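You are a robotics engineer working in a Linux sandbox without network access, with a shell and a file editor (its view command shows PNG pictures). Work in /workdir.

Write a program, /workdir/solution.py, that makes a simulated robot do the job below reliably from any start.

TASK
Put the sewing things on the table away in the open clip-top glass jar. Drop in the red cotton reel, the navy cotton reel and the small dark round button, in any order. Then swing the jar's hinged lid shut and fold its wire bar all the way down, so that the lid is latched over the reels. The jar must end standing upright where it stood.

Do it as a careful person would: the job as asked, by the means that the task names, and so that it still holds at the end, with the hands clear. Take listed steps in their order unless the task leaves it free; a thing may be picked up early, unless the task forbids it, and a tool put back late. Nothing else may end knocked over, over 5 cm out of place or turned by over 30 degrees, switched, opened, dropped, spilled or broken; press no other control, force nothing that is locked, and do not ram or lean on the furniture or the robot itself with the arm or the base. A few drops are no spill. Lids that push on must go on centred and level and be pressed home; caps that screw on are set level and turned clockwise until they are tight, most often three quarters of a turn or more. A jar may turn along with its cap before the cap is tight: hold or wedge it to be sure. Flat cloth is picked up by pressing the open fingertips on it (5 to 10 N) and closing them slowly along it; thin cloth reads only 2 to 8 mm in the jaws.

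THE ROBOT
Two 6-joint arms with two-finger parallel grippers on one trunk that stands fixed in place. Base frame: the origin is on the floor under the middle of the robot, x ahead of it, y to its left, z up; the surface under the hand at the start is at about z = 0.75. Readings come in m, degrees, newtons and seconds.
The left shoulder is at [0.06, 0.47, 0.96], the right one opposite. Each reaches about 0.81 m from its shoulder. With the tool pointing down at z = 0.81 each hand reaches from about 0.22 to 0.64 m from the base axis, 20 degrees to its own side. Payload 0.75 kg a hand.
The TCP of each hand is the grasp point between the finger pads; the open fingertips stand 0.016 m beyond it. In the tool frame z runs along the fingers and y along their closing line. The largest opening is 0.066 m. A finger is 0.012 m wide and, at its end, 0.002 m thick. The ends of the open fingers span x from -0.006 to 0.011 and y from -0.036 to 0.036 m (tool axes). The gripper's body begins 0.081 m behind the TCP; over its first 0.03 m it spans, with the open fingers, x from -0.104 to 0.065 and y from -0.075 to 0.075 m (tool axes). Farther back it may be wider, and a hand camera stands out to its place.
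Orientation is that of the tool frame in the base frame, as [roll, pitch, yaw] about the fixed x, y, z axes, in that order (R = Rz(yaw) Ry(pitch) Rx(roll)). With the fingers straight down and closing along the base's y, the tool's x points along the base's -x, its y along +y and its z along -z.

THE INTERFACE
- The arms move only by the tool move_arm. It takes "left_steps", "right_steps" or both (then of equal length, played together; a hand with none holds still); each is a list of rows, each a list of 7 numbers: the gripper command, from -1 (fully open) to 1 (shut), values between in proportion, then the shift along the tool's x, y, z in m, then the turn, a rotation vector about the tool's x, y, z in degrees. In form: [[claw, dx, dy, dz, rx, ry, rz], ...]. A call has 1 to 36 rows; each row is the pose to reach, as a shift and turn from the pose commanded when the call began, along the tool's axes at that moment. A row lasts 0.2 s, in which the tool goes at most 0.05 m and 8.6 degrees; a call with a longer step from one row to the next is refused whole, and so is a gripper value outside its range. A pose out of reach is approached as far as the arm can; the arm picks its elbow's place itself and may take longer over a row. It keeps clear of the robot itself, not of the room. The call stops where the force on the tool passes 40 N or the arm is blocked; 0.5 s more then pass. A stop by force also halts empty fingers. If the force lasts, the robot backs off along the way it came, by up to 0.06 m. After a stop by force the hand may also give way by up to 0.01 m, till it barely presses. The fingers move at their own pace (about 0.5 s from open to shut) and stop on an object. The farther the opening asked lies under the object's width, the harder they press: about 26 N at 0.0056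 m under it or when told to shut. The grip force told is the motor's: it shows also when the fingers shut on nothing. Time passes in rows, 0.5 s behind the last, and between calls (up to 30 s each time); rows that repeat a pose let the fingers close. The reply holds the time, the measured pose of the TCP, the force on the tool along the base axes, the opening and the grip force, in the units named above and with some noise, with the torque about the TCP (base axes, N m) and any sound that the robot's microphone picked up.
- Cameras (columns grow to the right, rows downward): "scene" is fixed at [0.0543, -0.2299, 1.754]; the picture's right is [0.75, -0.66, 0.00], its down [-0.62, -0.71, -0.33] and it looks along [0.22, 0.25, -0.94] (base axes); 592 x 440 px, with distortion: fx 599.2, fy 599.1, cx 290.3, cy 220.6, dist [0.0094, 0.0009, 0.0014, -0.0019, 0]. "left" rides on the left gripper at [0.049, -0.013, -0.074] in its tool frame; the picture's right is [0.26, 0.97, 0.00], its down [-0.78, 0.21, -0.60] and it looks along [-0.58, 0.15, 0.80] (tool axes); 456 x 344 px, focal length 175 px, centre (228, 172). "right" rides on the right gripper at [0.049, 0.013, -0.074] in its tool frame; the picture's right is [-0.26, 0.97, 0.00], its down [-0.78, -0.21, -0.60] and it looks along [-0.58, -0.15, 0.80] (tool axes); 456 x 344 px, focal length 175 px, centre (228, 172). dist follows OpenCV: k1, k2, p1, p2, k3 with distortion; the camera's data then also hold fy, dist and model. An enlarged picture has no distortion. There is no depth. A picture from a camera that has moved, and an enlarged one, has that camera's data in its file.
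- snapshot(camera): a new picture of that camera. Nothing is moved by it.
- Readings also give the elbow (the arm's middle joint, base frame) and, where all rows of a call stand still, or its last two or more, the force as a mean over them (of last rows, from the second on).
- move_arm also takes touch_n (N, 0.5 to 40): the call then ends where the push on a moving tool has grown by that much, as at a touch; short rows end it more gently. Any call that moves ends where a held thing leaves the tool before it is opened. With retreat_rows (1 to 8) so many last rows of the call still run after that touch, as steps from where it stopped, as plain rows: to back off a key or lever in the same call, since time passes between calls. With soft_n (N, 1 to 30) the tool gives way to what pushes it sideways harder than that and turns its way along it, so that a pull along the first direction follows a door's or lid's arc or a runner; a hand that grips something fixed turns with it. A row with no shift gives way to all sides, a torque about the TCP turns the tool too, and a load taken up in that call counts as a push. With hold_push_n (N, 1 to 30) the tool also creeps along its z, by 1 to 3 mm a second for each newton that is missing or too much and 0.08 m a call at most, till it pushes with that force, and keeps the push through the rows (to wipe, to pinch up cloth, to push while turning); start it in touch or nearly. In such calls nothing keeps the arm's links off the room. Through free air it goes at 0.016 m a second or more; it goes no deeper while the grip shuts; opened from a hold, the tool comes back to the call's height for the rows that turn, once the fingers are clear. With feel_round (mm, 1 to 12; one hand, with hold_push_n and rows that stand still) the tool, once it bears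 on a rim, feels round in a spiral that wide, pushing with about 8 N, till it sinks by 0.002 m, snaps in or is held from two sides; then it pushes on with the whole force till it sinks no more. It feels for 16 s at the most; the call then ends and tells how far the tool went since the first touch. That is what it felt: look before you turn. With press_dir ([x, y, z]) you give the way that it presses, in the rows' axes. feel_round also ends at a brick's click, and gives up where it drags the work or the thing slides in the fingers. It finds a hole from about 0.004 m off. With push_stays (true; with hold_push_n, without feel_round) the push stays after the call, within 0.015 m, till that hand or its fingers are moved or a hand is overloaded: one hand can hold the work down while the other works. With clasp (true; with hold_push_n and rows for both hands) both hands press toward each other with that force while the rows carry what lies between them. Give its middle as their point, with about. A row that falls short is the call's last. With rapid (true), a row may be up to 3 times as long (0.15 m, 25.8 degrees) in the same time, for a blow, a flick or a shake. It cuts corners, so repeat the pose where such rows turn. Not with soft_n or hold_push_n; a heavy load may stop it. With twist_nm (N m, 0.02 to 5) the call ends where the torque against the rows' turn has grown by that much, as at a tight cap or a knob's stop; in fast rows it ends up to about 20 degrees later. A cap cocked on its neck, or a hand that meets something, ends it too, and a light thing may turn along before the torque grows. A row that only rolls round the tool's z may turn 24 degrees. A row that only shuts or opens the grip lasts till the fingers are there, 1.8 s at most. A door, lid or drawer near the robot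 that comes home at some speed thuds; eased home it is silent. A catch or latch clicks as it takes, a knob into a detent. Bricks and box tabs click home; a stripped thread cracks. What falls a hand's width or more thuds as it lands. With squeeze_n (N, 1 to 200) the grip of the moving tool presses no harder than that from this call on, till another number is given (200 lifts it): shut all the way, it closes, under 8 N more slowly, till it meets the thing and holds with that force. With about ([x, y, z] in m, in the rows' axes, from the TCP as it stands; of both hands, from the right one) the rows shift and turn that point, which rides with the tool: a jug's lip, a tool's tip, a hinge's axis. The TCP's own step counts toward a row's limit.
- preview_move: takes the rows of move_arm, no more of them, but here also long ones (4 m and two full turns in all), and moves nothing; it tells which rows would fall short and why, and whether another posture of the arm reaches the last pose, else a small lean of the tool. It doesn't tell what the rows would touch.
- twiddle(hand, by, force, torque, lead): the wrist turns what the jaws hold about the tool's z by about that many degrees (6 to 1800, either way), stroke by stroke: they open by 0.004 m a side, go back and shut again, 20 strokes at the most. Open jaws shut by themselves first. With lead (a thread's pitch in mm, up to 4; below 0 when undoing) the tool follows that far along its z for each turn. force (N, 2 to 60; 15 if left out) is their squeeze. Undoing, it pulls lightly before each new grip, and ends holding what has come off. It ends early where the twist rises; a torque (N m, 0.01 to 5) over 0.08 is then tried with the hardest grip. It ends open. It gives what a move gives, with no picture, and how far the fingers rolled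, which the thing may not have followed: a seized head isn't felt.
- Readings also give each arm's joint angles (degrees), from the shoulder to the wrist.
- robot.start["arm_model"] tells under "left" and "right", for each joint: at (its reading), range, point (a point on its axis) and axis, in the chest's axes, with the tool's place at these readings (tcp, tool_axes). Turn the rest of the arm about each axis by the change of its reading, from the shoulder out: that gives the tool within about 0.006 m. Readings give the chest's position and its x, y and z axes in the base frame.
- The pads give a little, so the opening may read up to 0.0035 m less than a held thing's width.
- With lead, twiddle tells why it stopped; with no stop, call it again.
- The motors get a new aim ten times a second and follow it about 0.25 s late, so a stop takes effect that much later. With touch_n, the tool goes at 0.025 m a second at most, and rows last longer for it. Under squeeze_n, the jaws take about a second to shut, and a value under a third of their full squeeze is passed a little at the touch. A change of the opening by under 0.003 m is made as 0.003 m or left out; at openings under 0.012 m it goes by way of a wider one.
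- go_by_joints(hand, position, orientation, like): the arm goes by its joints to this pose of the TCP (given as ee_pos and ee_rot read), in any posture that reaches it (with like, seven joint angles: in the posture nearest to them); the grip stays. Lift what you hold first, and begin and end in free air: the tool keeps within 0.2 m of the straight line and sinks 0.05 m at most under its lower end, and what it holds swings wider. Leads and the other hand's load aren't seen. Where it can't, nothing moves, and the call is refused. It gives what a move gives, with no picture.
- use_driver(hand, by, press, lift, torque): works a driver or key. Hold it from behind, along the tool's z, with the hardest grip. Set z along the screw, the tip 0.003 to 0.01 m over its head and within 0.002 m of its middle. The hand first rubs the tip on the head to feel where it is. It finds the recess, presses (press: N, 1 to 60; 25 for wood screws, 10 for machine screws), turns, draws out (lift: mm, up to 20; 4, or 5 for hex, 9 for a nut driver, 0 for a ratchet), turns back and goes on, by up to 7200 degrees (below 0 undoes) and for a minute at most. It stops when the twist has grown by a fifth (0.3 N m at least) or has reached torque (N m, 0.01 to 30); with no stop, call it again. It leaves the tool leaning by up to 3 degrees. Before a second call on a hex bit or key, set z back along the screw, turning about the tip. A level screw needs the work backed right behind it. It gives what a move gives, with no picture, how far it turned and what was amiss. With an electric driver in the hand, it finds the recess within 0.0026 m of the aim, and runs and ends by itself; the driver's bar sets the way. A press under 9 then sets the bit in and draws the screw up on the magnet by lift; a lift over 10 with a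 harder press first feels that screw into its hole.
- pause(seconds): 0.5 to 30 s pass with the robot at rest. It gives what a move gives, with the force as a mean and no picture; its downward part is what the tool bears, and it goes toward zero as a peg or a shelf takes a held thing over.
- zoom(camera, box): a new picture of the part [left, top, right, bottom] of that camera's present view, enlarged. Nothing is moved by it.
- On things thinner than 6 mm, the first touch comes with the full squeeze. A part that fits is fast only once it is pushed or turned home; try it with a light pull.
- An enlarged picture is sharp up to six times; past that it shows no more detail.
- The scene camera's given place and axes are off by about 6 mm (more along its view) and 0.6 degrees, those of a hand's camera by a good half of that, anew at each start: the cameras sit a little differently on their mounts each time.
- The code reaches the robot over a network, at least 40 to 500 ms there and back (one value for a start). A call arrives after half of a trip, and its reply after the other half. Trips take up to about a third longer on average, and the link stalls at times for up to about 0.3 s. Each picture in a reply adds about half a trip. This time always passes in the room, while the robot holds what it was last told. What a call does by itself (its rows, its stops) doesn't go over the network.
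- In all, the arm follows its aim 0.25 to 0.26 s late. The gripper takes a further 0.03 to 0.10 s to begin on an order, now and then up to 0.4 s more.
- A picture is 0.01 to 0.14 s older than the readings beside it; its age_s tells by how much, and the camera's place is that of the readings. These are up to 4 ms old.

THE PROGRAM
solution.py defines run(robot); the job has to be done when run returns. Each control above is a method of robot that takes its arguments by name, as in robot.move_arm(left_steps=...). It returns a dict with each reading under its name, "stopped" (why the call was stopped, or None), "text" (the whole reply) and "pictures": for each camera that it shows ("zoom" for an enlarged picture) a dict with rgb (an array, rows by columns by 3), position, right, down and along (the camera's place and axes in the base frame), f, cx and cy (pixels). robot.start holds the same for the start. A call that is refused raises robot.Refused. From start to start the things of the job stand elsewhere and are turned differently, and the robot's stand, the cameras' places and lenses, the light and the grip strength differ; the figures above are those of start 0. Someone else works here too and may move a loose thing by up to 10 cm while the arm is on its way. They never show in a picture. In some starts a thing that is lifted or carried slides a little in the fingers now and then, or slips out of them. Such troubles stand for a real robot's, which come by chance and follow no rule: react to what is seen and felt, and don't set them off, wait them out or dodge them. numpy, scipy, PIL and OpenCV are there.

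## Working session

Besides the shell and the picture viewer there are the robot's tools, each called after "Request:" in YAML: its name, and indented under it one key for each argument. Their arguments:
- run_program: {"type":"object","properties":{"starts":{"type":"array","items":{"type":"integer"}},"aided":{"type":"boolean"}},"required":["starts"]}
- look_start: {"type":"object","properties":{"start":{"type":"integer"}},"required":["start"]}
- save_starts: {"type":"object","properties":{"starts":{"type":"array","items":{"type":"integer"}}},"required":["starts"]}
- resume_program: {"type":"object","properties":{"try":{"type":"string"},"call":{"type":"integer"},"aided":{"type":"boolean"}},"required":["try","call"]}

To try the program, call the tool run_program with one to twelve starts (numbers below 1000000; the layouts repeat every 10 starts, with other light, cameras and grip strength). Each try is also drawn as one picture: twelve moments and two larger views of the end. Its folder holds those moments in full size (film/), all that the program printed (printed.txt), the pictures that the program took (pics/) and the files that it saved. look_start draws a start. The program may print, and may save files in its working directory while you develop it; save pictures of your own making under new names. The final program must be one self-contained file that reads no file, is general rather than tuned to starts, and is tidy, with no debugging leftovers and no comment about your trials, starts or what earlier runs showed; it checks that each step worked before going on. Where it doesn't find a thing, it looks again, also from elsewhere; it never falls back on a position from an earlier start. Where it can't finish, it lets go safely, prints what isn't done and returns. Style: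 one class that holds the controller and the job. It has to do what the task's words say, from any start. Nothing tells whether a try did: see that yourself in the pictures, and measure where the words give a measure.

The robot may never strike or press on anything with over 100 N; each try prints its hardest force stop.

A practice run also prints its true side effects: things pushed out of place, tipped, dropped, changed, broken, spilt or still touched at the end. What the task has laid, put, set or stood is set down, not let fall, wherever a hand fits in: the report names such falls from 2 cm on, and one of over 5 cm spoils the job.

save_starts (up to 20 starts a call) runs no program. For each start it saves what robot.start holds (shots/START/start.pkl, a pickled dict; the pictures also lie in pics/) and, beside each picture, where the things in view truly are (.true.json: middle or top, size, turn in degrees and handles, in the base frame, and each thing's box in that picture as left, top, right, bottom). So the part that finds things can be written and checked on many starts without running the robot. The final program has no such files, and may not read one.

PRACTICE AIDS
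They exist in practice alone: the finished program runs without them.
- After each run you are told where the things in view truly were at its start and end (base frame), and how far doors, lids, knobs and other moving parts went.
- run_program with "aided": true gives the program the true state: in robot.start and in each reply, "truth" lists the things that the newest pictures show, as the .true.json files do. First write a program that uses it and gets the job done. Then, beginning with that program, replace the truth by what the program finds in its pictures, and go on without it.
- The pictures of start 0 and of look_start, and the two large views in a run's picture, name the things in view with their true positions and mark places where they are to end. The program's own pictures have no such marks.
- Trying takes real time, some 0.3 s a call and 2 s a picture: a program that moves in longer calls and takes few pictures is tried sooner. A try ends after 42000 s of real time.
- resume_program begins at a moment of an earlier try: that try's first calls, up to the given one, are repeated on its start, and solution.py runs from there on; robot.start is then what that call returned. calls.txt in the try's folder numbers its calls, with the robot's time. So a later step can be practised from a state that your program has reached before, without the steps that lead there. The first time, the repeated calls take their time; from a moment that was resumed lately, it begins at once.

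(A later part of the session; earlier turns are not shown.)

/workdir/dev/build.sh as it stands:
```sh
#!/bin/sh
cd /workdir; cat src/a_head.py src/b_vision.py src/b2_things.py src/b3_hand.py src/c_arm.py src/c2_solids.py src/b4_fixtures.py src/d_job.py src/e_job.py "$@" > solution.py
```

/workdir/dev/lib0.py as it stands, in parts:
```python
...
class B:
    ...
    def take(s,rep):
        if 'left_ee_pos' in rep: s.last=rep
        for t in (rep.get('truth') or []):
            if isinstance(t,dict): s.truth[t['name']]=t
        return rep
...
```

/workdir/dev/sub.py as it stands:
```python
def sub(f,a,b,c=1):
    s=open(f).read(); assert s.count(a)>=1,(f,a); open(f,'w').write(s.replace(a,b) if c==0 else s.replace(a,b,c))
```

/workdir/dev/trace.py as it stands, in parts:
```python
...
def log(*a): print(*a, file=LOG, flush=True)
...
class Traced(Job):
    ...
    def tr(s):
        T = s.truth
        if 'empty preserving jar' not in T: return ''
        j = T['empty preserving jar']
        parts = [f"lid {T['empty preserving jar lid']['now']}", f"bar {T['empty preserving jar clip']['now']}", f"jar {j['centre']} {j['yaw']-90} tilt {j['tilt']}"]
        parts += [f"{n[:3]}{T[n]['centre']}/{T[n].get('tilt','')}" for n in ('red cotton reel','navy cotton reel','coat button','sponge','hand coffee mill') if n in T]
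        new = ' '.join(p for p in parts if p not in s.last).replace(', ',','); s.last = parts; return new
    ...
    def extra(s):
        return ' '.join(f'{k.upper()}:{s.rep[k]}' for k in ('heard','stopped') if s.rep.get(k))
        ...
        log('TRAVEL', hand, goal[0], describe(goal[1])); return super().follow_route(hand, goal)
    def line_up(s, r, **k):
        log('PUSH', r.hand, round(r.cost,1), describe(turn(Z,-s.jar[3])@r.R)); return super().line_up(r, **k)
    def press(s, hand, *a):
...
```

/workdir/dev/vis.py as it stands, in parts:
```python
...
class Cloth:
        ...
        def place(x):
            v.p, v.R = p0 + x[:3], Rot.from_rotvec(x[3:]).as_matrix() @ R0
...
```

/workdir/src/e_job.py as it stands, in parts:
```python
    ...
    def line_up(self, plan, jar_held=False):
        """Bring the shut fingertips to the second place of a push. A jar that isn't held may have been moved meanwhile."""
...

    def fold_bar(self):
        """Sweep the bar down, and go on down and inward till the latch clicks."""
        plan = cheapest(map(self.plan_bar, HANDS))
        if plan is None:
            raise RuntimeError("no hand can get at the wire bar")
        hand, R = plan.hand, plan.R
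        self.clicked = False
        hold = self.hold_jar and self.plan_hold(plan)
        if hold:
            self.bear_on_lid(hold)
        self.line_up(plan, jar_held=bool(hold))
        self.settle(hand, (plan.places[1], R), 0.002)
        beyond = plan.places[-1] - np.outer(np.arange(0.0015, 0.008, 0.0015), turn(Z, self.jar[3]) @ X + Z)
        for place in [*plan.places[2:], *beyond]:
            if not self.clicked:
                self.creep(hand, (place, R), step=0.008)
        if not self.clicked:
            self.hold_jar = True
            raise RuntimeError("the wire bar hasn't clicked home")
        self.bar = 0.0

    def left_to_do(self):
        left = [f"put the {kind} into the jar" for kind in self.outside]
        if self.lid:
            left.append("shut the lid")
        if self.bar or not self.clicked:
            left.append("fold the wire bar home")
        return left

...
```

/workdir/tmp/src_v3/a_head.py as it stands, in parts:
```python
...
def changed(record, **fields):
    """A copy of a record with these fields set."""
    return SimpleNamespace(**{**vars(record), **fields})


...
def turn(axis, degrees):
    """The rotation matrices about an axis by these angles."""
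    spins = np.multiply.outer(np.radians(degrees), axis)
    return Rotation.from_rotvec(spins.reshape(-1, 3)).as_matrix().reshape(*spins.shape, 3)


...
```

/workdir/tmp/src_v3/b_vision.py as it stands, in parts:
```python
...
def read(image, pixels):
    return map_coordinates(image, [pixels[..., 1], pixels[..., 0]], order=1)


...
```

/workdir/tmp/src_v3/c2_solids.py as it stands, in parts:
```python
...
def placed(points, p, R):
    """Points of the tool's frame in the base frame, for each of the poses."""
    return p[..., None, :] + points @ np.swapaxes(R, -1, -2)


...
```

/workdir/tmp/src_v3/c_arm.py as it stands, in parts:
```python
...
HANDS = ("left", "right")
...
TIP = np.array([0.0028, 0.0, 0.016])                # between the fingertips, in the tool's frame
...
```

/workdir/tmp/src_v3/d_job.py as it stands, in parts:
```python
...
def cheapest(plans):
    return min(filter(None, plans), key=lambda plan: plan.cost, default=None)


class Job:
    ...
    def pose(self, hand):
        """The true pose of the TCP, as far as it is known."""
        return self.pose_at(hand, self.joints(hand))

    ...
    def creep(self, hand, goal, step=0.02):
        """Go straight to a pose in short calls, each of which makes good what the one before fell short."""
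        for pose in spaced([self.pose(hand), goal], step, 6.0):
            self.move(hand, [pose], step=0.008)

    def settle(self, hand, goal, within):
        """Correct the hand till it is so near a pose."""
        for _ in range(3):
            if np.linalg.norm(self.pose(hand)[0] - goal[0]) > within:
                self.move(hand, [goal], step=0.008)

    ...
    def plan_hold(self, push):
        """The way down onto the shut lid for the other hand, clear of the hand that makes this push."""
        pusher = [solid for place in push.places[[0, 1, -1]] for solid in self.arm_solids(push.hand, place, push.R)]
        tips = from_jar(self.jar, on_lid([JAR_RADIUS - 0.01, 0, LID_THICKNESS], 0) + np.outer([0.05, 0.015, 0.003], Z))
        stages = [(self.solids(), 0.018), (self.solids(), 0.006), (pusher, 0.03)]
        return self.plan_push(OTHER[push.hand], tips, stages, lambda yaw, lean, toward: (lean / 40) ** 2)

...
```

Request:
resume_program:
  try: "runs/037_start425811"
  call: 223
  aided: true

```text
start 425811: the program ran to its end; ended at 434 s after 75 calls; force stops 0; side effects: none; picture: runs/039_start425811/film.png
truly, at the start (base frame, m): red cotton reel middle [0.451, 0.134, 0.767], turned 7.0 degrees; empty preserving jar middle [0.362, 0.001, 0.82], turned 36.0 degrees; navy cotton reel middle [0.441, -0.121, 0.767], turned -107.0 degrees; coat button middle [0.256, -0.166, 0.752], turned -126.0 degrees; empty preserving jar lid middle [0.316, 0.065, 0.932], turned to 115.0 degrees (shut 0.0, open 115.0); empty preserving jar clip middle [0.404, -0.056, 0.888], turned to 110.0 degrees (shut 0.0, open 110.0); coffee mill crank middle [0.65, 0.157, 0.944], turned to -0.0 degrees (shut 0.0, open 360.0)
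truly, at the end (base frame, m): red cotton reel middle [0.339, -0.003, 0.769], turned 118.0 degrees; empty preserving jar middle [0.358, 0.009, 0.82], turned 36.0 degrees; navy cotton reel middle [0.374, 0.025, 0.769], turned -41.0 degrees; coat button middle [0.341, 0.035, 0.757], turned -81.0 degrees; empty preserving jar lid middle [0.358, 0.009, 0.899], turned to -0.0 degrees (shut 0.0, open 115.0); empty preserving jar clip middle [0.389, -0.034, 0.858], turned to -0.0 degrees (shut 0.0, open 110.0); sponge middle [0.48, 0.3, 0.766]
truly, parts that move: empty preserving jar lid turns from 0 (shut) to 115 (open) degrees: 115 at the start, -0 to 115 on the way, -0 at the end; empty preserving jar clip turns from 0 (shut) to 110 (open) degrees: 110 at the start, 0 to 110 on the way, -0 at the end; coffee mill crank turns from 0 (shut) to 360 (open) degrees: -0 at the start, -0 to -0 on the way, -0 at the end; nutcracker lever turns from 0 (shut) to 85 (open) degrees: 85 at the start, 85 to 85 on the way, 85 at the end
```

```bash
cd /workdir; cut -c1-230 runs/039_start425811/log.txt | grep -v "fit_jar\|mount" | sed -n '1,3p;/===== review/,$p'
```

```text
===== survey #0
#1 t329 mv l1 [0.3  0.45 1.1 ] err [ 0.7 -0.6 -2.2] 0.5 F 12 gap 0.066 lid -0.0 bar 6.6 jar [0.357,0.009,0.82] -54.0 tilt 0 red[0.338,-0.003,0.769]/90 nav[0.374,0.024,0.769]/90 coa[0.341,0.035,0.757]/0 spo[0.48,0.3,0.766]/ 
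#3 t330 mv r1 [ 0.3  -0.45  1.1 ] err [-3.6 -0.3  3.2] 0.5 F 12 gap 0.066  
===== review #27
TRAVEL right [ 0.3  -0.45  1.1 ] [lean 0 to 0 yaw 45]
#28 t368 mv r10 [ 0.3  -0.45  1.1 ] err [-0.4  0.7  4.4] 1.4 F 11 gap 0.066  
   JAR (array([  0.3584,   0.0135,   0.    , 125.1246]), 0.0, np.float64(0.0))
SEEN [] 9 [] 
===== fold_bar #33
===== bear_on_lid #33
PUSH right 1.5 [lean 16 to -30 yaw -120]
#34 grip right 0.0 -> 0.0 23.8  
TRAVEL right [0.3674 0.0012 0.9714] [lean 16 to 95 yaw 5]
#36 t379 mv r22 [0.3674 0.0012 0.9714] err [-0.2  0.3 -0.5] 0.2 F 20 gap 0.0  
#37 LOOK right  change [-0.5  5.5 -0.3] 0.7 errors [ -0.7  -0.   -1.1   2.3  -2.2  -2.  -13.5   1.6   1.5] matches [230, 299, 238] 
   shows_jar True
#38 t381 mv r1 [0.3674 0.0012 0.9714] err [ 2.2  0.6 -1.7] 0.2 F 25 gap 0.0  
#39 t382 mv r1 [0.3685 0.0014 0.953 ] err [ 0.7 -1.1  2.3] 0.4 F 23 gap 0.0  
#40 t383 mv r1 [0.3674 0.0012 0.9364] err [-1. -0.  4.] 0.2 F 7 gap 0.0  
#41 LOOK right  change [-0.7 -0.1 -0.3] 0.1 errors [ -0.7  -0.   -1.1   2.3  -2.3  -2.1 -13.8   1.4   1.7] matches [191, 246, 221] 
#42 t386 mv r1 [0.3666 0.0011 0.9323] err [-0.5  0.8  0.2] 0.1 F 7 gap 0.0  
#43 t387 mv r1 [0.3674 0.0012 0.9244] err [-1.   0.8  3.2] 0.5 F 13 gap 0.0 bar 0.2 HEARD:click
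HOLD  tip [[0.3636 0.0066 0.9121]] bar 0.1
PUSH left 1.9 [lean 48 to -150 yaw -11]
#45 grip left 0.0 -> 0.0 21.7  
TRAVEL left [0.2739 0.124  0.9002] [lean 48 to -25 yaw 114]
#48 t401 mv l20 [0.2739 0.124  0.9002] err [ 2.1 -0.4 -0.5] 0.2 F 6 gap 0.0 bar 0.0 jar [0.358,0.009,0.82] -54.0 tilt 1 
#49 LOOK left  change [-6.5  1.8 -1.4] 1.1 errors [-0.4  0.1 -0.1  0.7  1.2  0.9  5.2  6.   5.5] matches [252, 172, 185] red[0.339,-0.003,0.77]/90 nav[0.374,0.025,0.769]/91 coa[0.341,0.035,0.758]/1
#50 t403 mv l1 [0.2739 0.124  0.9002] err [-0.5 -1.2  1. ] 0.3 F 11 gap 0.0 jar [0.358,0.009,0.82] -54.0 tilt 0 nav[0.374,0.025,0.769]/90 coa[0.341,0.035,0.758]/0 
#51 t404 mv l1 [0.2817 0.1118 0.8902] err [-0.4  0.5 -0.3] 0.3 F 11 gap 0.0  
#52 t406 mv l1 [0.2898 0.1008 0.8791] err [ 0.   1.1 -0. ] 0.3 F 11 gap 0.0 bar -0.0 
#53 t407 mv l1 [0.298  0.0898 0.868 ] err [ 0.3 -0.8 -0.3] 0.4 F 12 gap 0.0  
#54 LOOK left  change [-0.1 -0.3 -0.8] 0.0 errors [-0.4  0.2 -0.1  0.7  1.2  0.9  5.1  6.1  5.2] matches [219, 192, 172] 
===== review #54
#55 t409 mv l1 [0.2982 0.0887 0.882 ] err [0.7 1.1 2.4] 0.5 F 9 gap 0.0  
#56 t410 mv l1 [0.2982 0.0887 0.897 ] err [ 0.6 -0.2  0.3] 0.0 F 8 gap 0.0  
#57 t411 mv l1 [0.2982 0.0887 0.912 ] err [-0.1 -0.2 -0.1] 0.2 F 9 gap 0.0  
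#58 t412 mv l1 [0.2982 0.0887 0.927 ] err [-0.7 -0.4 -0.1] 0.2 F 9 gap 0.0 red[0.339,-0.003,0.769]/90 
TRAVEL left [0.3  0.45 1.1 ] [lean 0 to 0 yaw -45]
#61 t422 mv l18 [0.3  0.45 1.1 ] err [-0.3  0.2  0.6] 0.3 F 8 gap 0.0  
#62 t423 mv r1 [0.3676 0.0024 0.9427] err [-0.  -1.4 -8.1] 1.0 F 8 gap 0.0 coa[0.341,0.035,0.757]/0 
#63 t424 mv r1 [0.3676 0.0024 0.9577] err [-0.9  1.2 -3.7] 0.7 F 9 gap 0.0  
#64 t426 mv r1 [0.3676 0.0024 0.9727] err [ 0.3 -0.4 -0.3] 0.3 F 9 gap 0.0  
#65 t426 mv r1 [0.3676 0.0024 0.9877] err [ 1.  -0.4  0.9] 0.4 F 24 gap 0.0  
TRAVEL right [ 0.3  -0.45  1.1 ] [lean 0 to 0 yaw 45]
#67 t432 mv r22 [ 0.3  -0.45  1.1 ] err [-0.6 -0.8  3. ] 0.7 F 12 gap 0.0  
   JAR (array([  0.3591,   0.0136,   0.    , 125.4029]), 0.0, np.float64(0.0))
SEEN [] 9 [] 
END 72 calls lid -0.0 bar -0.0 jar [0.358,0.009,0.82] -54.0 tilt 0 red[0.339,-0.003,0.769]/90 nav[0.374,0.025,0.769]/90 coa[0.341,0.035,0.757]/0 spo[0.48,0.3,0.766]/ han[0.65,0.1,0.833]/0
```

```bash
cd /workdir; sed -n '/^def fit_jar(/,/^def fit_jar_state/p;/^def find_jar/,/^def /p' src/b_vision.py
cat > dev/e14.py <<'EOF'

class Experiment(Traced):
    """skips the things; the first push on the bar stops short, so that the hold is needed"""
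    first = True
    def run(s):
        s.outside = []
        super().run()
    def note(s, sightings):
        s.things += [t for t in sightings if t.score > .4 and t.place[0] < .62]
    def plan_bar(s, hand):
        plan = super().plan_bar(hand)
        return plan and (changed(plan, places=plan.places[:-4]) if s.first else plan)
    def fold_bar(s):
        try: return super().fold_bar()
        finally: s.first = False
    def bear_on_lid(s, plan):
        super().bear_on_lid(plan); log('HOLD', s.extra(), 'tip', placed(TIP[None], *s.pose(plan.hand)), s.tr())
EOF
dev/build.sh dev/trace.py dev/e14.py; python -c "import solution"
```

```text
def find_jar(top, lid, bar):
    """Search a levelled view for the jar, by its round top first: its likeliest place, or None."""
    field = edge_field(top, 1.0)
    level = RING_LEVEL if lid > 60 else RIM + 0.012
    rings = round_edges(field, 0.99 * RING_RADIUS * top.f / (top.p[2] - level))
    seal = tint(top.rgb, 0.40, 0.15, (0.10, 0.12)) * (roughness(top.rgb, 7) < 7) * (lid > 60)
    outline = jar_outline(lid, bar)
    face = on_lid(np.vstack([r * circle(12) for r in (0.012, 0.024, 0.036)]) + JAR_RADIUS * X, lid)

    def score(jars):
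        return jar_support(top, field, jars, outline) + 0.3 * read(seal, project(top, from_jar(jars, face))).mean(-1)

    found = []
    for pixel in peaks(rings, 9, 12, 0.03):
        x, y, _ = on_level(top, pixel, level)
        jars = lattice([x], [y], [0.0], np.arange(0, 360, 2))
        found.append(climb(score, jars[score(jars).argmax()], [0.001, 0.001, 0.005, 1.5]))
    return max(found, key=lambda f: f[1], default=[None])[0]


def fit_jar(view, fields, guess, outline, rise):
def fit_jar(view, fields, guess, outline, rise):
    """The jar's place near a guess that agrees best with a close view, and the agreement.

    rise is the likely error of its height.
    """
    near = guess + lattice(*[np.arange(-0.012, 0.0121, 0.002)] * 2, [0.0], np.arange(-9, 10, 3))
    jar = near[jar_support(view, fields[0], near, outline).argmax()] * [1, 1, rise > 0, 1]
    for field, step in zip(fields, (0.0015, 0.0006)):
        jar, support = climb(lambda j: jar_support(view, field, j, outline) - 0.002 * (j[2] / (rise + 1e-9)) ** 2,
                             jar, [step, step, step * (rise > 0), 1.0])
    return jar, support


def fit_jar_state(view, guess, lid, bar, rise):
```

Request:
run_program:
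  starts: [150,151,152,153,154,155,156,157,158,159]
  aided: true

```text
start 150: the program ran to its end; ended at 187 s after 139 calls; force stops 0; side effects: none; picture: runs/040_start150/film.png
truly, at the start (base frame, m): red cotton reel middle [0.404, 0.036, 0.767], turned 158.0 degrees; empty preserving jar middle [0.277, -0.022, 0.82], turned -139.0 degrees; navy cotton reel middle [0.412, -0.271, 0.767], turned -37.0 degrees; coat button middle [0.356, -0.221, 0.752], turned -113.0 degrees; empty preserving jar lid middle [0.328, -0.082, 0.932], turned to 115.0 degrees (shut 0.0, open 115.0); empty preserving jar clip middle [0.231, 0.032, 0.888], turned to 110.0 degrees (shut 0.0, open 110.0); coffee mill crank middle [0.6, 0.107, 0.944], turned to -0.0 degrees (shut 0.0, open 360.0); sponge middle [0.43, 0.25, 0.766]; hand coffee mill middle [0.6, 0.05, 0.833], turned 0.0 degrees; coffee mill drawer middle [0.6, 0.025, 0.792], turned 0.0 degrees
truly, at the end (base frame, m): red cotton reel middle [0.404, 0.036, 0.767], turned 158.0 degrees; empty preserving jar middle [0.278, -0.023, 0.82], turned -139.0 degrees; navy cotton reel middle [0.412, -0.271, 0.767], turned -37.0 degrees; coat button middle [0.356, -0.221, 0.752], turned -113.0 degrees; empty preserving jar lid middle [0.278, -0.023, 0.899], turned to -0.0 degrees (shut 0.0, open 115.0); empty preserving jar clip middle [0.242, 0.018, 0.858], turned to -0.0 degrees (shut 0.0, open 110.0); sponge middle [0.43, 0.25, 0.766]
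truly, parts that move: empty preserving jar lid turns from 0 (shut) to 115 (open) degrees: 115 at the start, -0 to 115 on the way, -0 at the end; empty preserving jar clip turns from 0 (shut) to 110 (open) degrees: 110 at the start, 0 to 110 on the way, -0 at the end; coffee mill crank turns from 0 (shut) to 360 (open) degrees: -0 at the start, -0 to -0 on the way, -0 at the end; nutcracker lever turns from 0 (shut) to 85 (open) degrees: 85 at the start, 85 to 85 on the way, 85 at the end
Setback: the wire bar hasn't clicked home.

start 151: the program ran to its end; ended at 187 s after 135 calls; force stops 0; side effects: none; picture: runs/040_start151/film.png
truly, at the start (base frame, m): red cotton reel middle [0.451, 0.134, 0.767], turned 7.0 degrees; empty preserving jar middle [0.362, 0.001, 0.82], turned 36.0 degrees; navy cotton reel middle [0.441, -0.121, 0.767], turned -107.0 degrees; coat button middle [0.256, -0.166, 0.752], turned -126.0 degrees; empty preserving jar lid middle [0.316, 0.065, 0.932], turned to 115.0 degrees (shut 0.0, open 115.0); empty preserving jar clip middle [0.404, -0.056, 0.888], turned to 110.0 degrees (shut 0.0, open 110.0); coffee mill crank middle [0.65, 0.157, 0.944], turned to -0.0 degrees (shut 0.0, open 360.0); sponge middle [0.48, 0.3, 0.766]
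truly, at the end (base frame, m): red cotton reel middle [0.451, 0.134, 0.767], turned 7.0 degrees; empty preserving jar middle [0.361, 0.001, 0.82], turned 38.0 degrees; navy cotton reel middle [0.441, -0.121, 0.767], turned -107.0 degrees; coat button middle [0.256, -0.166, 0.752], turned -126.0 degrees; empty preserving jar lid middle [0.361, 0.001, 0.899], turned to -0.0 degrees (shut 0.0, open 115.0); empty preserving jar clip middle [0.394, -0.041, 0.858], turned to 0.0 degrees (shut 0.0, open 110.0); sponge middle [0.48, 0.3, 0.766]
truly, parts that move: empty preserving jar lid turns from 0 (shut) to 115 (open) degrees: 115 at the start, -0 to 115 on the way, -0 at the end; empty preserving jar clip turns from 0 (shut) to 110 (open) degrees: 110 at the start, 0 to 110 on the way, 0 at the end; coffee mill crank turns from 0 (shut) to 360 (open) degrees: -0 at the start, -0 to -0 on the way, -0 at the end; nutcracker lever turns from 0 (shut) to 85 (open) degrees: 85 at the start, 85 to 85 on the way, 85 at the end
Setback: the wire bar hasn't clicked home.

start 152: the program ran to its end; ended at 133 s after 107 calls; force stops 0; side effects: none; picture: runs/040_start152/film.png
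truly, at the start (base frame, m): red cotton reel middle [0.375, 0.072, 0.767], turned 37.0 degrees; empty preserving jar middle [0.41, -0.04, 0.82], turned 126.0 degrees; navy cotton reel middle [0.233, -0.171, 0.767], turned 139.0 degrees; coat button middle [0.41, -0.166, 0.752], turned 159.0 degrees; empty preserving jar lid middle [0.346, -0.087, 0.932], turned to 115.0 degrees (shut 0.0, open 115.0); empty preserving jar clip middle [0.467, 0.002, 0.888], turned to 110.0 degrees (shut 0.0, open 110.0); coffee mill crank middle [0.6, 0.107, 0.944], turned to -0.0 degrees (shut 0.0, open 360.0); sponge middle [0.43, 0.25, 0.766]; hand coffee mill middle [0.6, 0.05, 0.833], turned 0.0 degrees; coffee mill drawer middle [0.6, 0.025, 0.792], turned 0.0 degrees
truly, at the end (base frame, m): red cotton reel middle [0.375, 0.072, 0.767], turned 37.0 degrees; empty preserving jar middle [0.41, -0.04, 0.82], turned 126.0 degrees; navy cotton reel middle [0.233, -0.171, 0.767], turned 139.0 degrees; coat button middle [0.41, -0.166, 0.752], turned 159.0 degrees; empty preserving jar lid middle [0.41, -0.04, 0.899], turned to -0.0 degrees (shut 0.0, open 115.0); empty preserving jar clip middle [0.453, -0.008, 0.858], turned to 0.2 degrees (shut 0.0, open 110.0); sponge middle [0.43, 0.25, 0.766]
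truly, parts that move: empty preserving jar lid turns from 0 (shut) to 115 (open) degrees: 115 at the start, -0 to 115 on the way, -0 at the end; empty preserving jar clip turns from 0 (shut) to 110 (open) degrees: 110 at the start, 0.2 to 110 on the way, 0.2 at the end; coffee mill crank turns from 0 (shut) to 360 (open) degrees: -0 at the start, -0 to -0 on the way, -0 at the end; nutcracker lever turns from 0 (shut) to 85 (open) degrees: 85 at the start, 85 to 85 on the way, 85 at the end
Setback: the wire bar hasn't clicked home.

start 153: the program ran to its end; ended at 222 s after 140 calls; force stops 0; side effects: none; picture: runs/040_start153/film.png
truly, at the start (base frame, m): red cotton reel middle [0.488, 0.147, 0.767], turned -35.0 degrees; empty preserving jar middle [0.41, -0.008, 0.82], turned 76.0 degrees; navy cotton reel middle [0.586, -0.204, 0.767], turned -148.0 degrees; coat button middle [0.272, -0.028, 0.752], turned 87.0 degrees; empty preserving jar lid middle [0.334, 0.011, 0.932], turned to 115.0 degrees (shut 0.0, open 115.0); empty preserving jar clip middle [0.479, -0.025, 0.888], turned to 110.0 degrees (shut 0.0, open 110.0); sponge middle [0.53, 0.3, 0.766]
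truly, at the end (base frame, m): red cotton reel middle [0.488, 0.147, 0.767], turned -35.0 degrees; empty preserving jar middle [0.411, -0.009, 0.82], turned 76.0 degrees; navy cotton reel middle [0.586, -0.204, 0.767], turned -148.0 degrees; coat button middle [0.272, -0.028, 0.752], turned 87.0 degrees; empty preserving jar lid middle [0.411, -0.009, 0.899], turned to -0.0 degrees (shut 0.0, open 115.0); empty preserving jar clip middle [0.463, -0.022, 0.858], turned to 0.0 degrees (shut 0.0, open 110.0); sponge middle [0.53, 0.3, 0.766]
truly, parts that move: empty preserving jar lid turns from 0 (shut) to 115 (open) degrees: 115 at the start, -0 to 115 on the way, -0 at the end; empty preserving jar clip turns from 0 (shut) to 110 (open) degrees: 110 at the start, 0 to 110 on the way, 0 at the end; coffee mill crank turns from 0 (shut) to 360 (open) degrees: -0 at the start, -0 to -0 on the way, -0 at the end
Setback: the wire bar hasn't clicked home.

start 154: the program ran to its end; ended at 216 s after 137 calls; force stops 0; side effects: none; picture: runs/040_start154/film.png
truly, at the start (base frame, m): red cotton reel middle [0.213, 0.151, 0.767], turned 43.0 degrees; empty preserving jar middle [0.374, -0.011, 0.82], turned 54.0 degrees; navy cotton reel middle [0.409, -0.224, 0.767], turned 48.0 degrees; coat button middle [0.242, 0.067, 0.752], turned 150.0 degrees; empty preserving jar lid middle [0.31, 0.035, 0.932], turned to 115.0 degrees (shut 0.0, open 115.0); empty preserving jar clip middle [0.431, -0.052, 0.888], turned to 110.0 degrees (shut 0.0, open 110.0); coffee mill crank middle [0.6, 0.157, 0.944], turned to -0.0 degrees (shut 0.0, open 360.0); sponge middle [0.43, 0.3, 0.766]
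truly, at the end (base frame, m): red cotton reel middle [0.213, 0.151, 0.767], turned 43.0 degrees; empty preserving jar middle [0.373, -0.012, 0.82], turned 56.0 degrees; navy cotton reel middle [0.409, -0.224, 0.767], turned 48.0 degrees; coat button middle [0.242, 0.067, 0.752], turned 150.0 degrees; empty preserving jar lid middle [0.373, -0.012, 0.899], turned to -0.0 degrees (shut 0.0, open 115.0); empty preserving jar clip middle [0.417, -0.042, 0.858], turned to 0.0 degrees (shut 0.0, open 110.0); sponge middle [0.43, 0.3, 0.766]; coffee mill crank middle [0.6, 0.157, 0.944], turned to -0.0 degrees (shut 0.0, open 360.0); walnut middle [0.578, 0.312, 0.769], turned -120.0 degrees
truly, parts that move: empty preserving jar lid turns from 0 (shut) to 115 (open) degrees: 115 at the start, -0 to 115 on the way, -0 at the end; empty preserving jar clip turns from 0 (shut) to 110 (open) degrees: 110 at the start, 0 to 110 on the way, 0 at the end; coffee mill crank turns from 0 (shut) to 360 (open) degrees: -0 at the start, -0 to -0 on the way, -0 at the end; nutcracker lever turns from 0 (shut) to 85 (open) degrees: 85 at the start, 85 to 85 on the way, 85 at the end
Setback: the wire bar hasn't clicked home.

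start 155: the program ran to its end; ended at 210 s after 137 calls; force stops 0; side effects: none; picture: runs/040_start155/film.png
truly, at the start (base frame, m): red cotton reel middle [0.295, 0.155, 0.767], turned -57.0 degrees; empty preserving jar middle [0.416, 0.146, 0.82], turned 7.0 degrees; navy cotton reel middle [0.295, -0.146, 0.767], turned -115.0 degrees; coat button middle [0.279, 0.046, 0.752], turned -102.0 degrees; empty preserving jar lid middle [0.406, 0.224, 0.932], turned to 115.0 degrees (shut 0.0, open 115.0); empty preserving jar clip middle [0.425, 0.076, 0.888], turned to 110.0 degrees (shut 0.0, open 110.0); coffee mill crank middle [0.6, 0.157, 0.944], turned to -0.0 degrees (shut 0.0, open 360.0); sponge middle [0.43, 0.3, 0.766]; walnut middle [0.578, 0.312, 0.769], turned -120.0 degrees; walnut middle [0.6, 0.275, 0.769], turned 0.0 degrees; hand coffee mill middle [0.6, 0.1, 0.833], turned 0.0 degrees; walnut dish middle [0.6, 0.3, 0.768], turned -90.0 degrees; walnut middle [0.622, 0.313, 0.769], turned 120.0 degrees; coffee mill drawer middle [0.6, 0.075, 0.792], turned 0.0 degrees
truly, at the end (base frame, m): red cotton reel middle [0.295, 0.155, 0.767], turned -57.0 degrees; empty preserving jar middle [0.416, 0.147, 0.82], turned 7.0 degrees; navy cotton reel middle [0.295, -0.146, 0.767], turned -115.0 degrees; coat button middle [0.279, 0.046, 0.752], turned -102.0 degrees; empty preserving jar lid middle [0.416, 0.147, 0.899], turned to -0.0 degrees (shut 0.0, open 115.0); empty preserving jar clip middle [0.423, 0.094, 0.858], turned to -0.0 degrees (shut 0.0, open 110.0); sponge middle [0.43, 0.3, 0.766]; coffee mill crank middle [0.6, 0.157, 0.944], turned to -0.0 degrees (shut 0.0, open 360.0); walnut middle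 [0.578, 0.312, 0.769], turned -120.0 degrees
truly, parts that move: empty preserving jar lid turns from 0 (shut) to 115 (open) degrees: 115 at the start, -0 to 115 on the way, -0 at the end; empty preserving jar clip turns from 0 (shut) to 110 (open) degrees: 110 at the start, 0 to 110 on the way, -0 at the end; coffee mill crank turns from 0 (shut) to 360 (open) degrees: -0 at the start, -0 to -0 on the way, -0 at the end; nutcracker lever turns from 0 (shut) to 85 (open) degrees: 85 at the start, 85 to 85 on the way, 85 at the end
Setback: the wire bar hasn't clicked home.

start 156: the program ran to its end; ended at 139 s after 93 calls; force stops 0; side effects: none; picture: runs/040_start156/film.png
truly, at the start (base frame, m): red cotton reel middle [0.308, 0.298, 0.767], turned 30.0 degrees; empty preserving jar middle [0.315, 0.174, 0.82], turned 144.0 degrees; navy cotton reel middle [0.314, -0.084, 0.767], turned -171.0 degrees; coat button middle [0.308, 0.051, 0.752], turned 39.0 degrees; empty preserving jar lid middle [0.269, 0.11, 0.932], turned to 115.0 degrees (shut 0.0, open 115.0); empty preserving jar clip middle [0.356, 0.232, 0.888], turned to 110.0 degrees (shut 0.0, open 110.0); coffee mill crank middle [0.6, 0.207, 0.944], turned to -0.0 degrees (shut 0.0, open 360.0); sponge middle [0.43, 0.35, 0.766]; walnut middle [0.578, 0.362, 0.769], turned -120.0 degrees; walnut middle [0.6, 0.325, 0.769], turned 0.0 degrees
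truly, at the end (base frame, m): red cotton reel middle [0.308, 0.298, 0.767], turned 30.0 degrees; empty preserving jar middle [0.314, 0.173, 0.82], turned 144.0 degrees; navy cotton reel middle [0.314, -0.084, 0.767], turned -171.0 degrees; coat button middle [0.308, 0.051, 0.752], turned 39.0 degrees; empty preserving jar lid middle [0.314, 0.173, 0.899], turned to -0.0 degrees (shut 0.0, open 115.0); empty preserving jar clip middle [0.346, 0.217, 0.858], turned to 0.1 degrees (shut 0.0, open 110.0); sponge middle [0.43, 0.35, 0.766]; coffee mill crank middle [0.6, 0.207, 0.944], turned to -0.0 degrees (shut 0.0, open 360.0); walnut middle [0.578, 0.362, 0.769], turned -120.0 degrees
truly, parts that move: empty preserving jar lid turns from 0 (shut) to 115 (open) degrees: 115 at the start, -0 to 115 on the way, -0 at the end; empty preserving jar clip turns from 0 (shut) to 110 (open) degrees: 110 at the start, 0.1 to 110 on the way, 0.1 at the end; coffee mill crank turns from 0 (shut) to 360 (open) degrees: -0 at the start, -0 to -0 on the way, -0 at the end; nutcracker lever turns from 0 (shut) to 85 (open) degrees: 85 at the start, 85 to 85 on the way, 85 at the end

start 157: the program ran to its end; ended at 236 s after 141 calls; force stops 0; side effects: none; picture: runs/040_start157/film.png
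truly, at the start (base frame, m): red cotton reel middle [0.31, 0.339, 0.767], turned 39.0 degrees; empty preserving jar middle [0.415, 0.153, 0.82], turned -154.0 degrees; navy cotton reel middle [0.355, -0.216, 0.767], turned 8.0 degrees; coat button middle [0.275, 0.137, 0.752], turned 100.0 degrees; empty preserving jar lid middle [0.449, 0.082, 0.932], turned to 115.0 degrees (shut 0.0, open 115.0); empty preserving jar clip middle [0.384, 0.217, 0.888], turned to 110.0 degrees (shut 0.0, open 110.0); coffee mill crank middle [0.6, 0.207, 0.944], turned to -0.0 degrees (shut 0.0, open 360.0); sponge middle [0.43, 0.35, 0.766]; walnut middle [0.578, 0.362, 0.769], turned -120.0 degrees; walnut middle [0.6, 0.325, 0.769], turned 0.0 degrees; hand coffee mill middle [0.6, 0.15, 0.833], turned 0.0 degrees; walnut dish middle [0.6, 0.35, 0.768], turned -90.0 degrees; walnut middle [0.622, 0.362, 0.769], turned 120.0 degrees; coffee mill drawer middle [0.6, 0.125, 0.792], turned 0.0 degrees
truly, at the end (base frame, m): red cotton reel middle [0.31, 0.339, 0.767], turned 39.0 degrees; empty preserving jar middle [0.416, 0.151, 0.82], turned -154.0 degrees; navy cotton reel middle [0.355, -0.216, 0.767], turned 8.0 degrees; coat button middle [0.275, 0.137, 0.752], turned 100.0 degrees; empty preserving jar lid middle [0.416, 0.151, 0.899], turned to -0.0 degrees (shut 0.0, open 115.0); empty preserving jar clip middle [0.392, 0.2, 0.858], turned to -0.0 degrees (shut 0.0, open 110.0); sponge middle [0.43, 0.35, 0.766]; coffee mill crank middle [0.6, 0.207, 0.944], turned to -0.0 degrees (shut 0.0, open 360.0)
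truly, parts that move: empty preserving jar lid turns from 0 (shut) to 115 (open) degrees: 115 at the start, -0 to 115 on the way, -0 at the end; empty preserving jar clip turns from 0 (shut) to 110 (open) degrees: 110 at the start, 0 to 110 on the way, -0 at the end; coffee mill crank turns from 0 (shut) to 360 (open) degrees: -0 at the start, -0 to -0 on the way, -0 at the end; nutcracker lever turns from 0 (shut) to 85 (open) degrees: 85 at the start, 85 to 85 on the way, 85 at the end
Setback: the wire bar hasn't clicked home.

start 158: the program ran to its end; ended at 191 s after 133 calls; force stops 0; side effects: none; picture: runs/040_start158/film.png
truly, at the start (base frame, m): red cotton reel middle [0.351, 0.202, 0.767], turned 69.0 degrees; empty preserving jar middle [0.322, 0.044, 0.82], turned -30.0 degrees; navy cotton reel middle [0.379, -0.145, 0.767], turned -4.0 degrees; coat button middle [0.443, -0.07, 0.752], turned 55.0 degrees; empty preserving jar lid middle [0.361, 0.113, 0.932], turned to 115.0 degrees (shut 0.0, open 115.0); empty preserving jar clip middle [0.287, -0.018, 0.888], turned to 110.0 degrees (shut 0.0, open 110.0); coffee mill crank middle [0.6, 0.157, 0.944], turned to -0.0 degrees (shut 0.0, open 360.0); sponge middle [0.43, 0.3, 0.766]; hand coffee mill middle [0.6, 0.1, 0.833], turned 0.0 degrees; coffee mill drawer middle [0.6, 0.075, 0.792], turned 0.0 degrees; walnut middle [0.578, 0.312, 0.769], turned -120.0 degrees; walnut middle [0.6, 0.275, 0.769], turned 0.0 degrees; walnut dish middle [0.6, 0.3, 0.768], turned -90.0 degrees
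truly, at the end (base frame, m): red cotton reel middle [0.351, 0.202, 0.767], turned 69.0 degrees; empty preserving jar middle [0.323, 0.044, 0.82], turned -29.0 degrees; navy cotton reel middle [0.379, -0.145, 0.767], turned -4.0 degrees; coat button middle [0.443, -0.07, 0.752], turned 55.0 degrees; empty preserving jar lid middle [0.323, 0.045, 0.899], turned to -0.0 degrees (shut 0.0, open 115.0); empty preserving jar clip middle [0.296, -0.002, 0.858], turned to 0.0 degrees (shut 0.0, open 110.0); sponge middle [0.43, 0.3, 0.766]; coffee mill crank middle [0.6, 0.157, 0.944], turned to -0.0 degrees (shut 0.0, open 360.0)
truly, parts that move: empty preserving jar lid turns from 0 (shut) to 115 (open) degrees: 115 at the start, -0 to 115 on the way, -0 at the end; empty preserving jar clip turns from 0 (shut) to 110 (open) degrees: 110 at the start, 0 to 110 on the way, 0 at the end; coffee mill crank turns from 0 (shut) to 360 (open) degrees: -0 at the start, -0 to -0 on the way, -0 at the end; nutcracker lever turns from 0 (shut) to 85 (open) degrees: 85 at the start, 85 to 85 on the way, 85 at the end
Setback: the wire bar hasn't clicked home.

start 159: the program ran to its end; ended at 206 s after 143 calls; force stops 0; side effects: none; picture: runs/040_start159/film.png
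truly, at the start (base frame, m): red cotton reel middle [0.328, 0.115, 0.767], turned -136.0 degrees; empty preserving jar middle [0.407, -0.004, 0.82], turned -81.0 degrees; navy cotton reel middle [0.503, -0.084, 0.767], turned -106.0 degrees; coat button middle [0.459, -0.153, 0.752], turned -11.0 degrees; empty preserving jar lid middle [0.485, 0.008, 0.932], turned to 115.0 degrees (shut 0.0, open 115.0); empty preserving jar clip middle [0.337, -0.015, 0.888], turned to 110.0 degrees (shut 0.0, open 110.0); coffee mill crank middle [0.65, 0.157, 0.944], turned to -0.0 degrees (shut 0.0, open 360.0); sponge middle [0.48, 0.3, 0.766]
truly, at the end (base frame, m): red cotton reel middle [0.328, 0.115, 0.767], turned -136.0 degrees; empty preserving jar middle [0.408, -0.004, 0.82], turned -81.0 degrees; navy cotton reel middle [0.503, -0.084, 0.767], turned -106.0 degrees; coat button middle [0.459, -0.153, 0.752], turned -11.0 degrees; empty preserving jar lid middle [0.408, -0.004, 0.899], turned to -0.0 degrees (shut 0.0, open 115.0); empty preserving jar clip middle [0.355, -0.013, 0.858], turned to -0.0 degrees (shut 0.0, open 110.0); sponge middle [0.48, 0.3, 0.766]
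truly, parts that move: empty preserving jar lid turns from 0 (shut) to 115 (open) degrees: 115 at the start, -0 to 115 on the way, -0 at the end; empty preserving jar clip turns from 0 (shut) to 110 (open) degrees: 110 at the start, 0 to 110 on the way, -0 at the end; coffee mill crank turns from 0 (shut) to 360 (open) degrees: -0 at the start, -0 to -0 on the way, -0 at the end; nutcracker lever turns from 0 (shut) to 85 (open) degrees: 85 at the start, 85 to 85 on the way, 85 at the end
Setback: the wire bar hasn't clicked home.
```

```bash
cd /workdir
for d in runs/040_start15*; do echo "$d: $(grep -E '^===== (fold_bar|bear_on_lid)|^HOLD|^PUSH|HEARD:click|STOPPED|shows_jar False|!!!!!' $d/log.txt | sed -E 's/^===== (\w+).*/\1/; s/^PUSH (\w+).*/push-\1/; s/^#([0-9]+) t[0-9]+ mv (\w).*HEARD:click.*/CLICK(\2)/; s/^HOLD.*click.*/HOLD+CLICK/; s/^HOLD.*/HOLD/; s/^!!!!! \w+ /!/' | tr '\n' ' ') maxF $(grep -oE ' F [0-9]+' $d/log.txt | cut -c4- | sort -n | tail -1) maxtilt $(grep -oE 'tilt [0-9]+' $d/log.txt | cut -c6- | sort -n | tail -1)"; done
dev/build.sh && python dev/lint.py | head -3; cp solution.py tmp/solution_v4.py; diff tmp/solution_v3.py solution.py
```

```text
runs/040_start150: push-right fold_bar push-left !the wire bar hasn't clicked home fold_bar bear_on_lid push-right HOLD push-left  maxF 27 maxtilt 0
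runs/040_start151: push-left fold_bar push-right !the wire bar hasn't clicked home fold_bar bear_on_lid push-left CLICK(l) HOLD push-right  maxF 24 maxtilt 1
runs/040_start152: push-right fold_bar push-left !the wire bar hasn't clicked home CLICK(l)  maxF 25 maxtilt 0
runs/040_start153: push-left fold_bar push-right !the wire bar hasn't clicked home fold_bar bear_on_lid push-left HOLD push-right  maxF 35 maxtilt 1
runs/040_start154: push-left fold_bar push-right !the wire bar hasn't clicked home fold_bar bear_on_lid push-left HOLD push-right  maxF 30 maxtilt 1
runs/040_start155: push-left fold_bar push-right !the wire bar hasn't clicked home fold_bar bear_on_lid push-left CLICK(l) HOLD push-right  maxF 26 maxtilt 0
runs/040_start156: push-left fold_bar push-left CLICK(l)  maxF 27 maxtilt 0
runs/040_start157: push-right fold_bar push-left !the wire bar hasn't clicked home fold_bar bear_on_lid push-right CLICK(r) HOLD push-left  maxF 32 maxtilt 0
runs/040_start158: push-left fold_bar push-right !the wire bar hasn't clicked home fold_bar bear_on_lid push-left HOLD push-right  maxF 28 maxtilt 1
runs/040_start159: push-left fold_bar push-left !the wire bar hasn't clicked home fold_bar bear_on_lid push-right HOLD push-left  maxF 30 maxtilt 1
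unused ['__init__']
undefined {'setback'}
unknown attrs set()
1435,1436c1435,1436
<     def line_up(self, plan):
<         """Bring the shut fingertips to the second place of a push."""
---
>     def line_up(self, plan, jar_held=False):
>         """Bring the shut fingertips to the second place of a push. A jar that isn't held may have been moved meanwhile."""
1440c1440,1443
<         self.check_jar(hand)
---
>         if jar_held:
>             self.look(hand)
>         else:
>             self.check_jar(hand)
1473a1477
>         self.clicked = False
1477c1481
<         self.line_up(plan)
---
>         self.line_up(plan, jar_held=bool(hold))
1479d1482
<         self.clicked = False
1482,1487c1485,1490
<             self.creep(hand, (place, R), step=0.008)
<             if self.clicked:
<                 self.bar = 0.0
<                 return
<         self.hold_jar = True
<         raise RuntimeError("the wire bar hasn't clicked home")
---
>             if not self.clicked:
>                 self.creep(hand, (place, R), step=0.008)
>         if not self.clicked:
>             self.hold_jar = True
>             raise RuntimeError("the wire bar hasn't clicked home")
>         self.bar = 0.0
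```

```bash
cd /workdir && grep -H "^HOLD" runs/040_start15*/log.txt | cut -c1-110; python - <<'EOF'
import sys; sys.path.insert(0,'dev')
from sub import sub
f='src/e_job.py'
s=open(f).read()
a=s.index('    def fold_bar(self):'); b=s.index('    def left_to_do(self):')
s=s[:a]+'''    def sweep_bar(self, plan, jar_held):
        """Sweep the bar down, and go on down and inward till the latch clicks."""
        hand, R = plan.hand, plan.R
        self.line_up(plan, jar_held)
        self.settle(hand, (plan.places[1], R), 0.002)
        beyond = plan.places[-1] - np.outer(np.arange(0.0015, 0.008, 0.0015), turn(Z, self.jar[3]) @ X + Z)
        for place in [*plan.places[2:], *beyond]:
            if not self.clicked:
                self.creep(hand, (place, R), step=0.008)

    def fold_bar(self):
        """Bring the bar home. Where it resists, the other hand bears on the lid, which by itself may let the latch take."""
        plan = cheapest(map(self.plan_bar, HANDS))
        if plan is None:
            raise RuntimeError("no hand can get at the wire bar")
        self.clicked = False
        hold = self.hold_jar and self.plan_hold(plan)
        if hold:
            self.bear_on_lid(hold)
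        if not self.clicked:
            self.sweep_bar(plan, jar_held=bool(hold))
        if not self.clicked:
            self.hold_jar = True
            raise RuntimeError("the wire bar hasn't clicked home")
        self.bar = 0.0

'''+s[b:]
open(f,'w').write(s)
sub('dev/trace.py','def line_up(s, r, **k):','def line_up(s, r, *a):')
sub('dev/trace.py','super().line_up(r, **k)','super().line_up(r, *a)')
EOF
cat > dev/e15.py <<'EOF'

class Experiment(Traced):
    """skips the things; by the jar's side either the first push stops short, or the lid is held from the first"""
    first = True
    def run(s):
        s.outside = []
        super().run()
    def note(s, sightings):
        s.things += [t for t in sightings if t.score > .4 and t.place[0] < .62]
    def plan_bar(s, hand):
        plan = super().plan_bar(hand)
        return plan and (changed(plan, places=plan.places[:-4]) if s.first and s.jar[1] < .1 else plan)
    def fold_bar(s):
        s.hold_jar |= s.jar[1] >= .1
        try: return super().fold_bar()
        finally: s.first = False
    def bear_on_lid(s, plan):
        super().bear_on_lid(plan); log('HOLD', s.extra(), 'tip', placed(TIP[None], *s.pose(plan.hand)), s.tr())
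EOF
dev/build.sh dev/trace.py dev/e15.py; python -c "import solution"
```

```text
runs/040_start150/log.txt:HOLD HEARD:click tip [[ 0.2871 -0.0347  0.9064]] bar 0.1
runs/040_start151/log.txt:HOLD  tip [[0.3571 0.013  0.91  ]] bar 0.1 jar [0.361,0.001,0.821] -52.0 tilt 1
runs/040_start153/log.txt:HOLD HEARD:click tip [[ 0.4031 -0.0124  0.9092]] bar 0.1 jar [0.411,-0.009,0.821] -1
runs/040_start154/log.txt:HOLD HEARD:click tip [[ 0.3635 -0.0033  0.9077]] bar 0.1 jar [0.373,-0.012,0.82] -34
runs/040_start155/log.txt:HOLD  tip [[0.4178 0.161  0.9084]] bar 0.1
runs/040_start157/log.txt:HOLD  tip [[0.4298 0.1483 0.907 ]] bar 0.1
runs/040_start158/log.txt:HOLD HEARD:click tip [[0.3293 0.0538 0.9087]] bar 0.1 jar [0.323,0.044,0.821] -119.0
runs/040_start159/log.txt:HOLD HEARD:click tip [[0.4165 0.0052 0.9082]] bar 0.1 jar [0.409,-0.003,0.821] -171.
```

Request:
run_program:
  starts: [163,165,168]
  aided: true

```text
start 163: the program ran to its end; ended at 200 s after 130 calls; force stops 0; side effects: none; picture: runs/041_start163/film.png
truly, at the start (base frame, m): red cotton reel middle [0.488, 0.147, 0.767], turned -35.0 degrees; empty preserving jar middle [0.41, -0.008, 0.82], turned 76.0 degrees; navy cotton reel middle [0.586, -0.204, 0.767], turned -148.0 degrees; coat button middle [0.272, -0.028, 0.752], turned 87.0 degrees; empty preserving jar lid middle [0.334, 0.011, 0.932], turned to 115.0 degrees (shut 0.0, open 115.0); empty preserving jar clip middle [0.479, -0.025, 0.888], turned to 110.0 degrees (shut 0.0, open 110.0); sponge middle [0.53, 0.3, 0.766]
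truly, at the end (base frame, m): red cotton reel middle [0.488, 0.147, 0.767], turned -35.0 degrees; empty preserving jar middle [0.41, -0.009, 0.82], turned 77.0 degrees; navy cotton reel middle [0.586, -0.204, 0.767], turned -148.0 degrees; coat button middle [0.272, -0.028, 0.752], turned 87.0 degrees; empty preserving jar lid middle [0.41, -0.009, 0.899], turned to -0.0 degrees (shut 0.0, open 115.0); sponge middle [0.53, 0.3, 0.766]
truly, parts that move: empty preserving jar lid turns from 0 (shut) to 115 (open) degrees: 115 at the start, -0 to 115 on the way, -0 at the end; empty preserving jar clip turns from 0 (shut) to 110 (open) degrees: 110 at the start, 0.1 to 110 on the way, 0.1 at the end; coffee mill crank turns from 0 (shut) to 360 (open) degrees: -0 at the start, -0 to -0 on the way, -0 at the end
Setback: the wire bar hasn't clicked home.

start 165: the program ran to its end; ended at 165 s after 114 calls; force stops 0; side effects: none; picture: runs/041_start165/film.png
truly, at the start (base frame, m): red cotton reel middle [0.295, 0.155, 0.767], turned -57.0 degrees; empty preserving jar middle [0.416, 0.146, 0.82], turned 7.0 degrees; navy cotton reel middle [0.295, -0.146, 0.767], turned -115.0 degrees; coat button middle [0.279, 0.046, 0.752], turned -102.0 degrees; empty preserving jar lid middle [0.406, 0.224, 0.932], turned to 115.0 degrees (shut 0.0, open 115.0); empty preserving jar clip middle [0.425, 0.076, 0.888], turned to 110.0 degrees (shut 0.0, open 110.0); coffee mill crank middle [0.6, 0.157, 0.944], turned to -0.0 degrees (shut 0.0, open 360.0); sponge middle [0.43, 0.3, 0.766]; walnut middle [0.578, 0.312, 0.769], turned -120.0 degrees; walnut middle [0.6, 0.275, 0.769], turned 0.0 degrees; hand coffee mill middle [0.6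, 0.1, 0.833], turned 0.0 degrees; walnut dish middle [0.6, 0.3, 0.768], turned -90.0 degrees; walnut middle [0.622, 0.313, 0.769], turned 120.0 degrees; coffee mill drawer middle [0.6, 0.075, 0.792], turned 0.0 degrees
truly, at the end (base frame, m): red cotton reel middle [0.295, 0.155, 0.767], turned -57.0 degrees; empty preserving jar middle [0.416, 0.146, 0.82], turned 7.0 degrees; navy cotton reel middle [0.295, -0.146, 0.767], turned -115.0 degrees; coat button middle [0.279, 0.046, 0.752], turned -102.0 degrees; empty preserving jar lid middle [0.416, 0.146, 0.899], turned to -0.0 degrees (shut 0.0, open 115.0); empty preserving jar clip middle [0.423, 0.092, 0.858], turned to 0.1 degrees (shut 0.0, open 110.0); sponge middle [0.43, 0.3, 0.766]; coffee mill crank middle [0.6, 0.157, 0.944], turned to -0.0 degrees (shut 0.0, open 360.0); walnut middle [0.578, 0.312, 0.769], turned -120.0 degrees
truly, parts that move: empty preserving jar lid turns from 0 (shut) to 115 (open) degrees: 115 at the start, -0 to 115 on the way, -0 at the end; empty preserving jar clip turns from 0 (shut) to 110 (open) degrees: 110 at the start, 0.1 to 110 on the way, 0.1 at the end; coffee mill crank turns from 0 (shut) to 360 (open) degrees: -0 at the start, -0 to -0 on the way, -0 at the end; nutcracker lever turns from 0 (shut) to 85 (open) degrees: 85 at the start, 85 to 85 on the way, 85 at the end

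start 168: the program ran to its end; ended at 136 s after 105 calls; force stops 0; side effects: none; picture: runs/041_start168/film.png
truly, at the start (base frame, m): red cotton reel middle [0.351, 0.202, 0.767], turned 69.0 degrees; empty preserving jar middle [0.322, 0.044, 0.82], turned -30.0 degrees; navy cotton reel middle [0.379, -0.145, 0.767], turned -4.0 degrees; coat button middle [0.443, -0.07, 0.752], turned 55.0 degrees; empty preserving jar lid middle [0.361, 0.113, 0.932], turned to 115.0 degrees (shut 0.0, open 115.0); empty preserving jar clip middle [0.287, -0.018, 0.888], turned to 110.0 degrees (shut 0.0, open 110.0); coffee mill crank middle [0.6, 0.157, 0.944], turned to -0.0 degrees (shut 0.0, open 360.0); sponge middle [0.43, 0.3, 0.766]; hand coffee mill middle [0.6, 0.1, 0.833], turned 0.0 degrees; coffee mill drawer middle [0.6, 0.075, 0.792], turned 0.0 degrees; walnut middle [0.578, 0.312, 0.769], turned -120.0 degrees; walnut middle [0.6, 0.275, 0.769], turned 0.0 degrees; walnut dish middle [0.6, 0.3, 0.768], turned -90.0 degrees
truly, at the end (base frame, m): red cotton reel middle [0.351, 0.202, 0.767], turned 69.0 degrees; empty preserving jar middle [0.322, 0.044, 0.82], turned -30.0 degrees; navy cotton reel middle [0.379, -0.145, 0.767], turned -4.0 degrees; coat button middle [0.443, -0.07, 0.752], turned 55.0 degrees; empty preserving jar lid middle [0.322, 0.044, 0.899], turned to -0.0 degrees (shut 0.0, open 115.0); empty preserving jar clip middle [0.296, -0.002, 0.858], turned to 0.2 degrees (shut 0.0, open 110.0); sponge middle [0.43, 0.3, 0.766]; coffee mill crank middle [0.6, 0.157, 0.944], turned to -0.0 degrees (shut 0.0, open 360.0); walnut middle [0.578, 0.312, 0.769], turned -120.0 degrees
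truly, parts that move: empty preserving jar lid turns from 0 (shut) to 115 (open) degrees: 115 at the start, -0 to 115 on the way, -0 at the end; empty preserving jar clip turns from 0 (shut) to 110 (open) degrees: 110 at the start, 0.2 to 110 on the way, 0.2 at the end; coffee mill crank turns from 0 (shut) to 360 (open) degrees: -0 at the start, -0 to -0 on the way, -0 at the end; nutcracker lever turns from 0 (shut) to 85 (open) degrees: 85 at the start, 85 to 85 on the way, 85 at the end
Setback: the wire bar hasn't clicked home.
```

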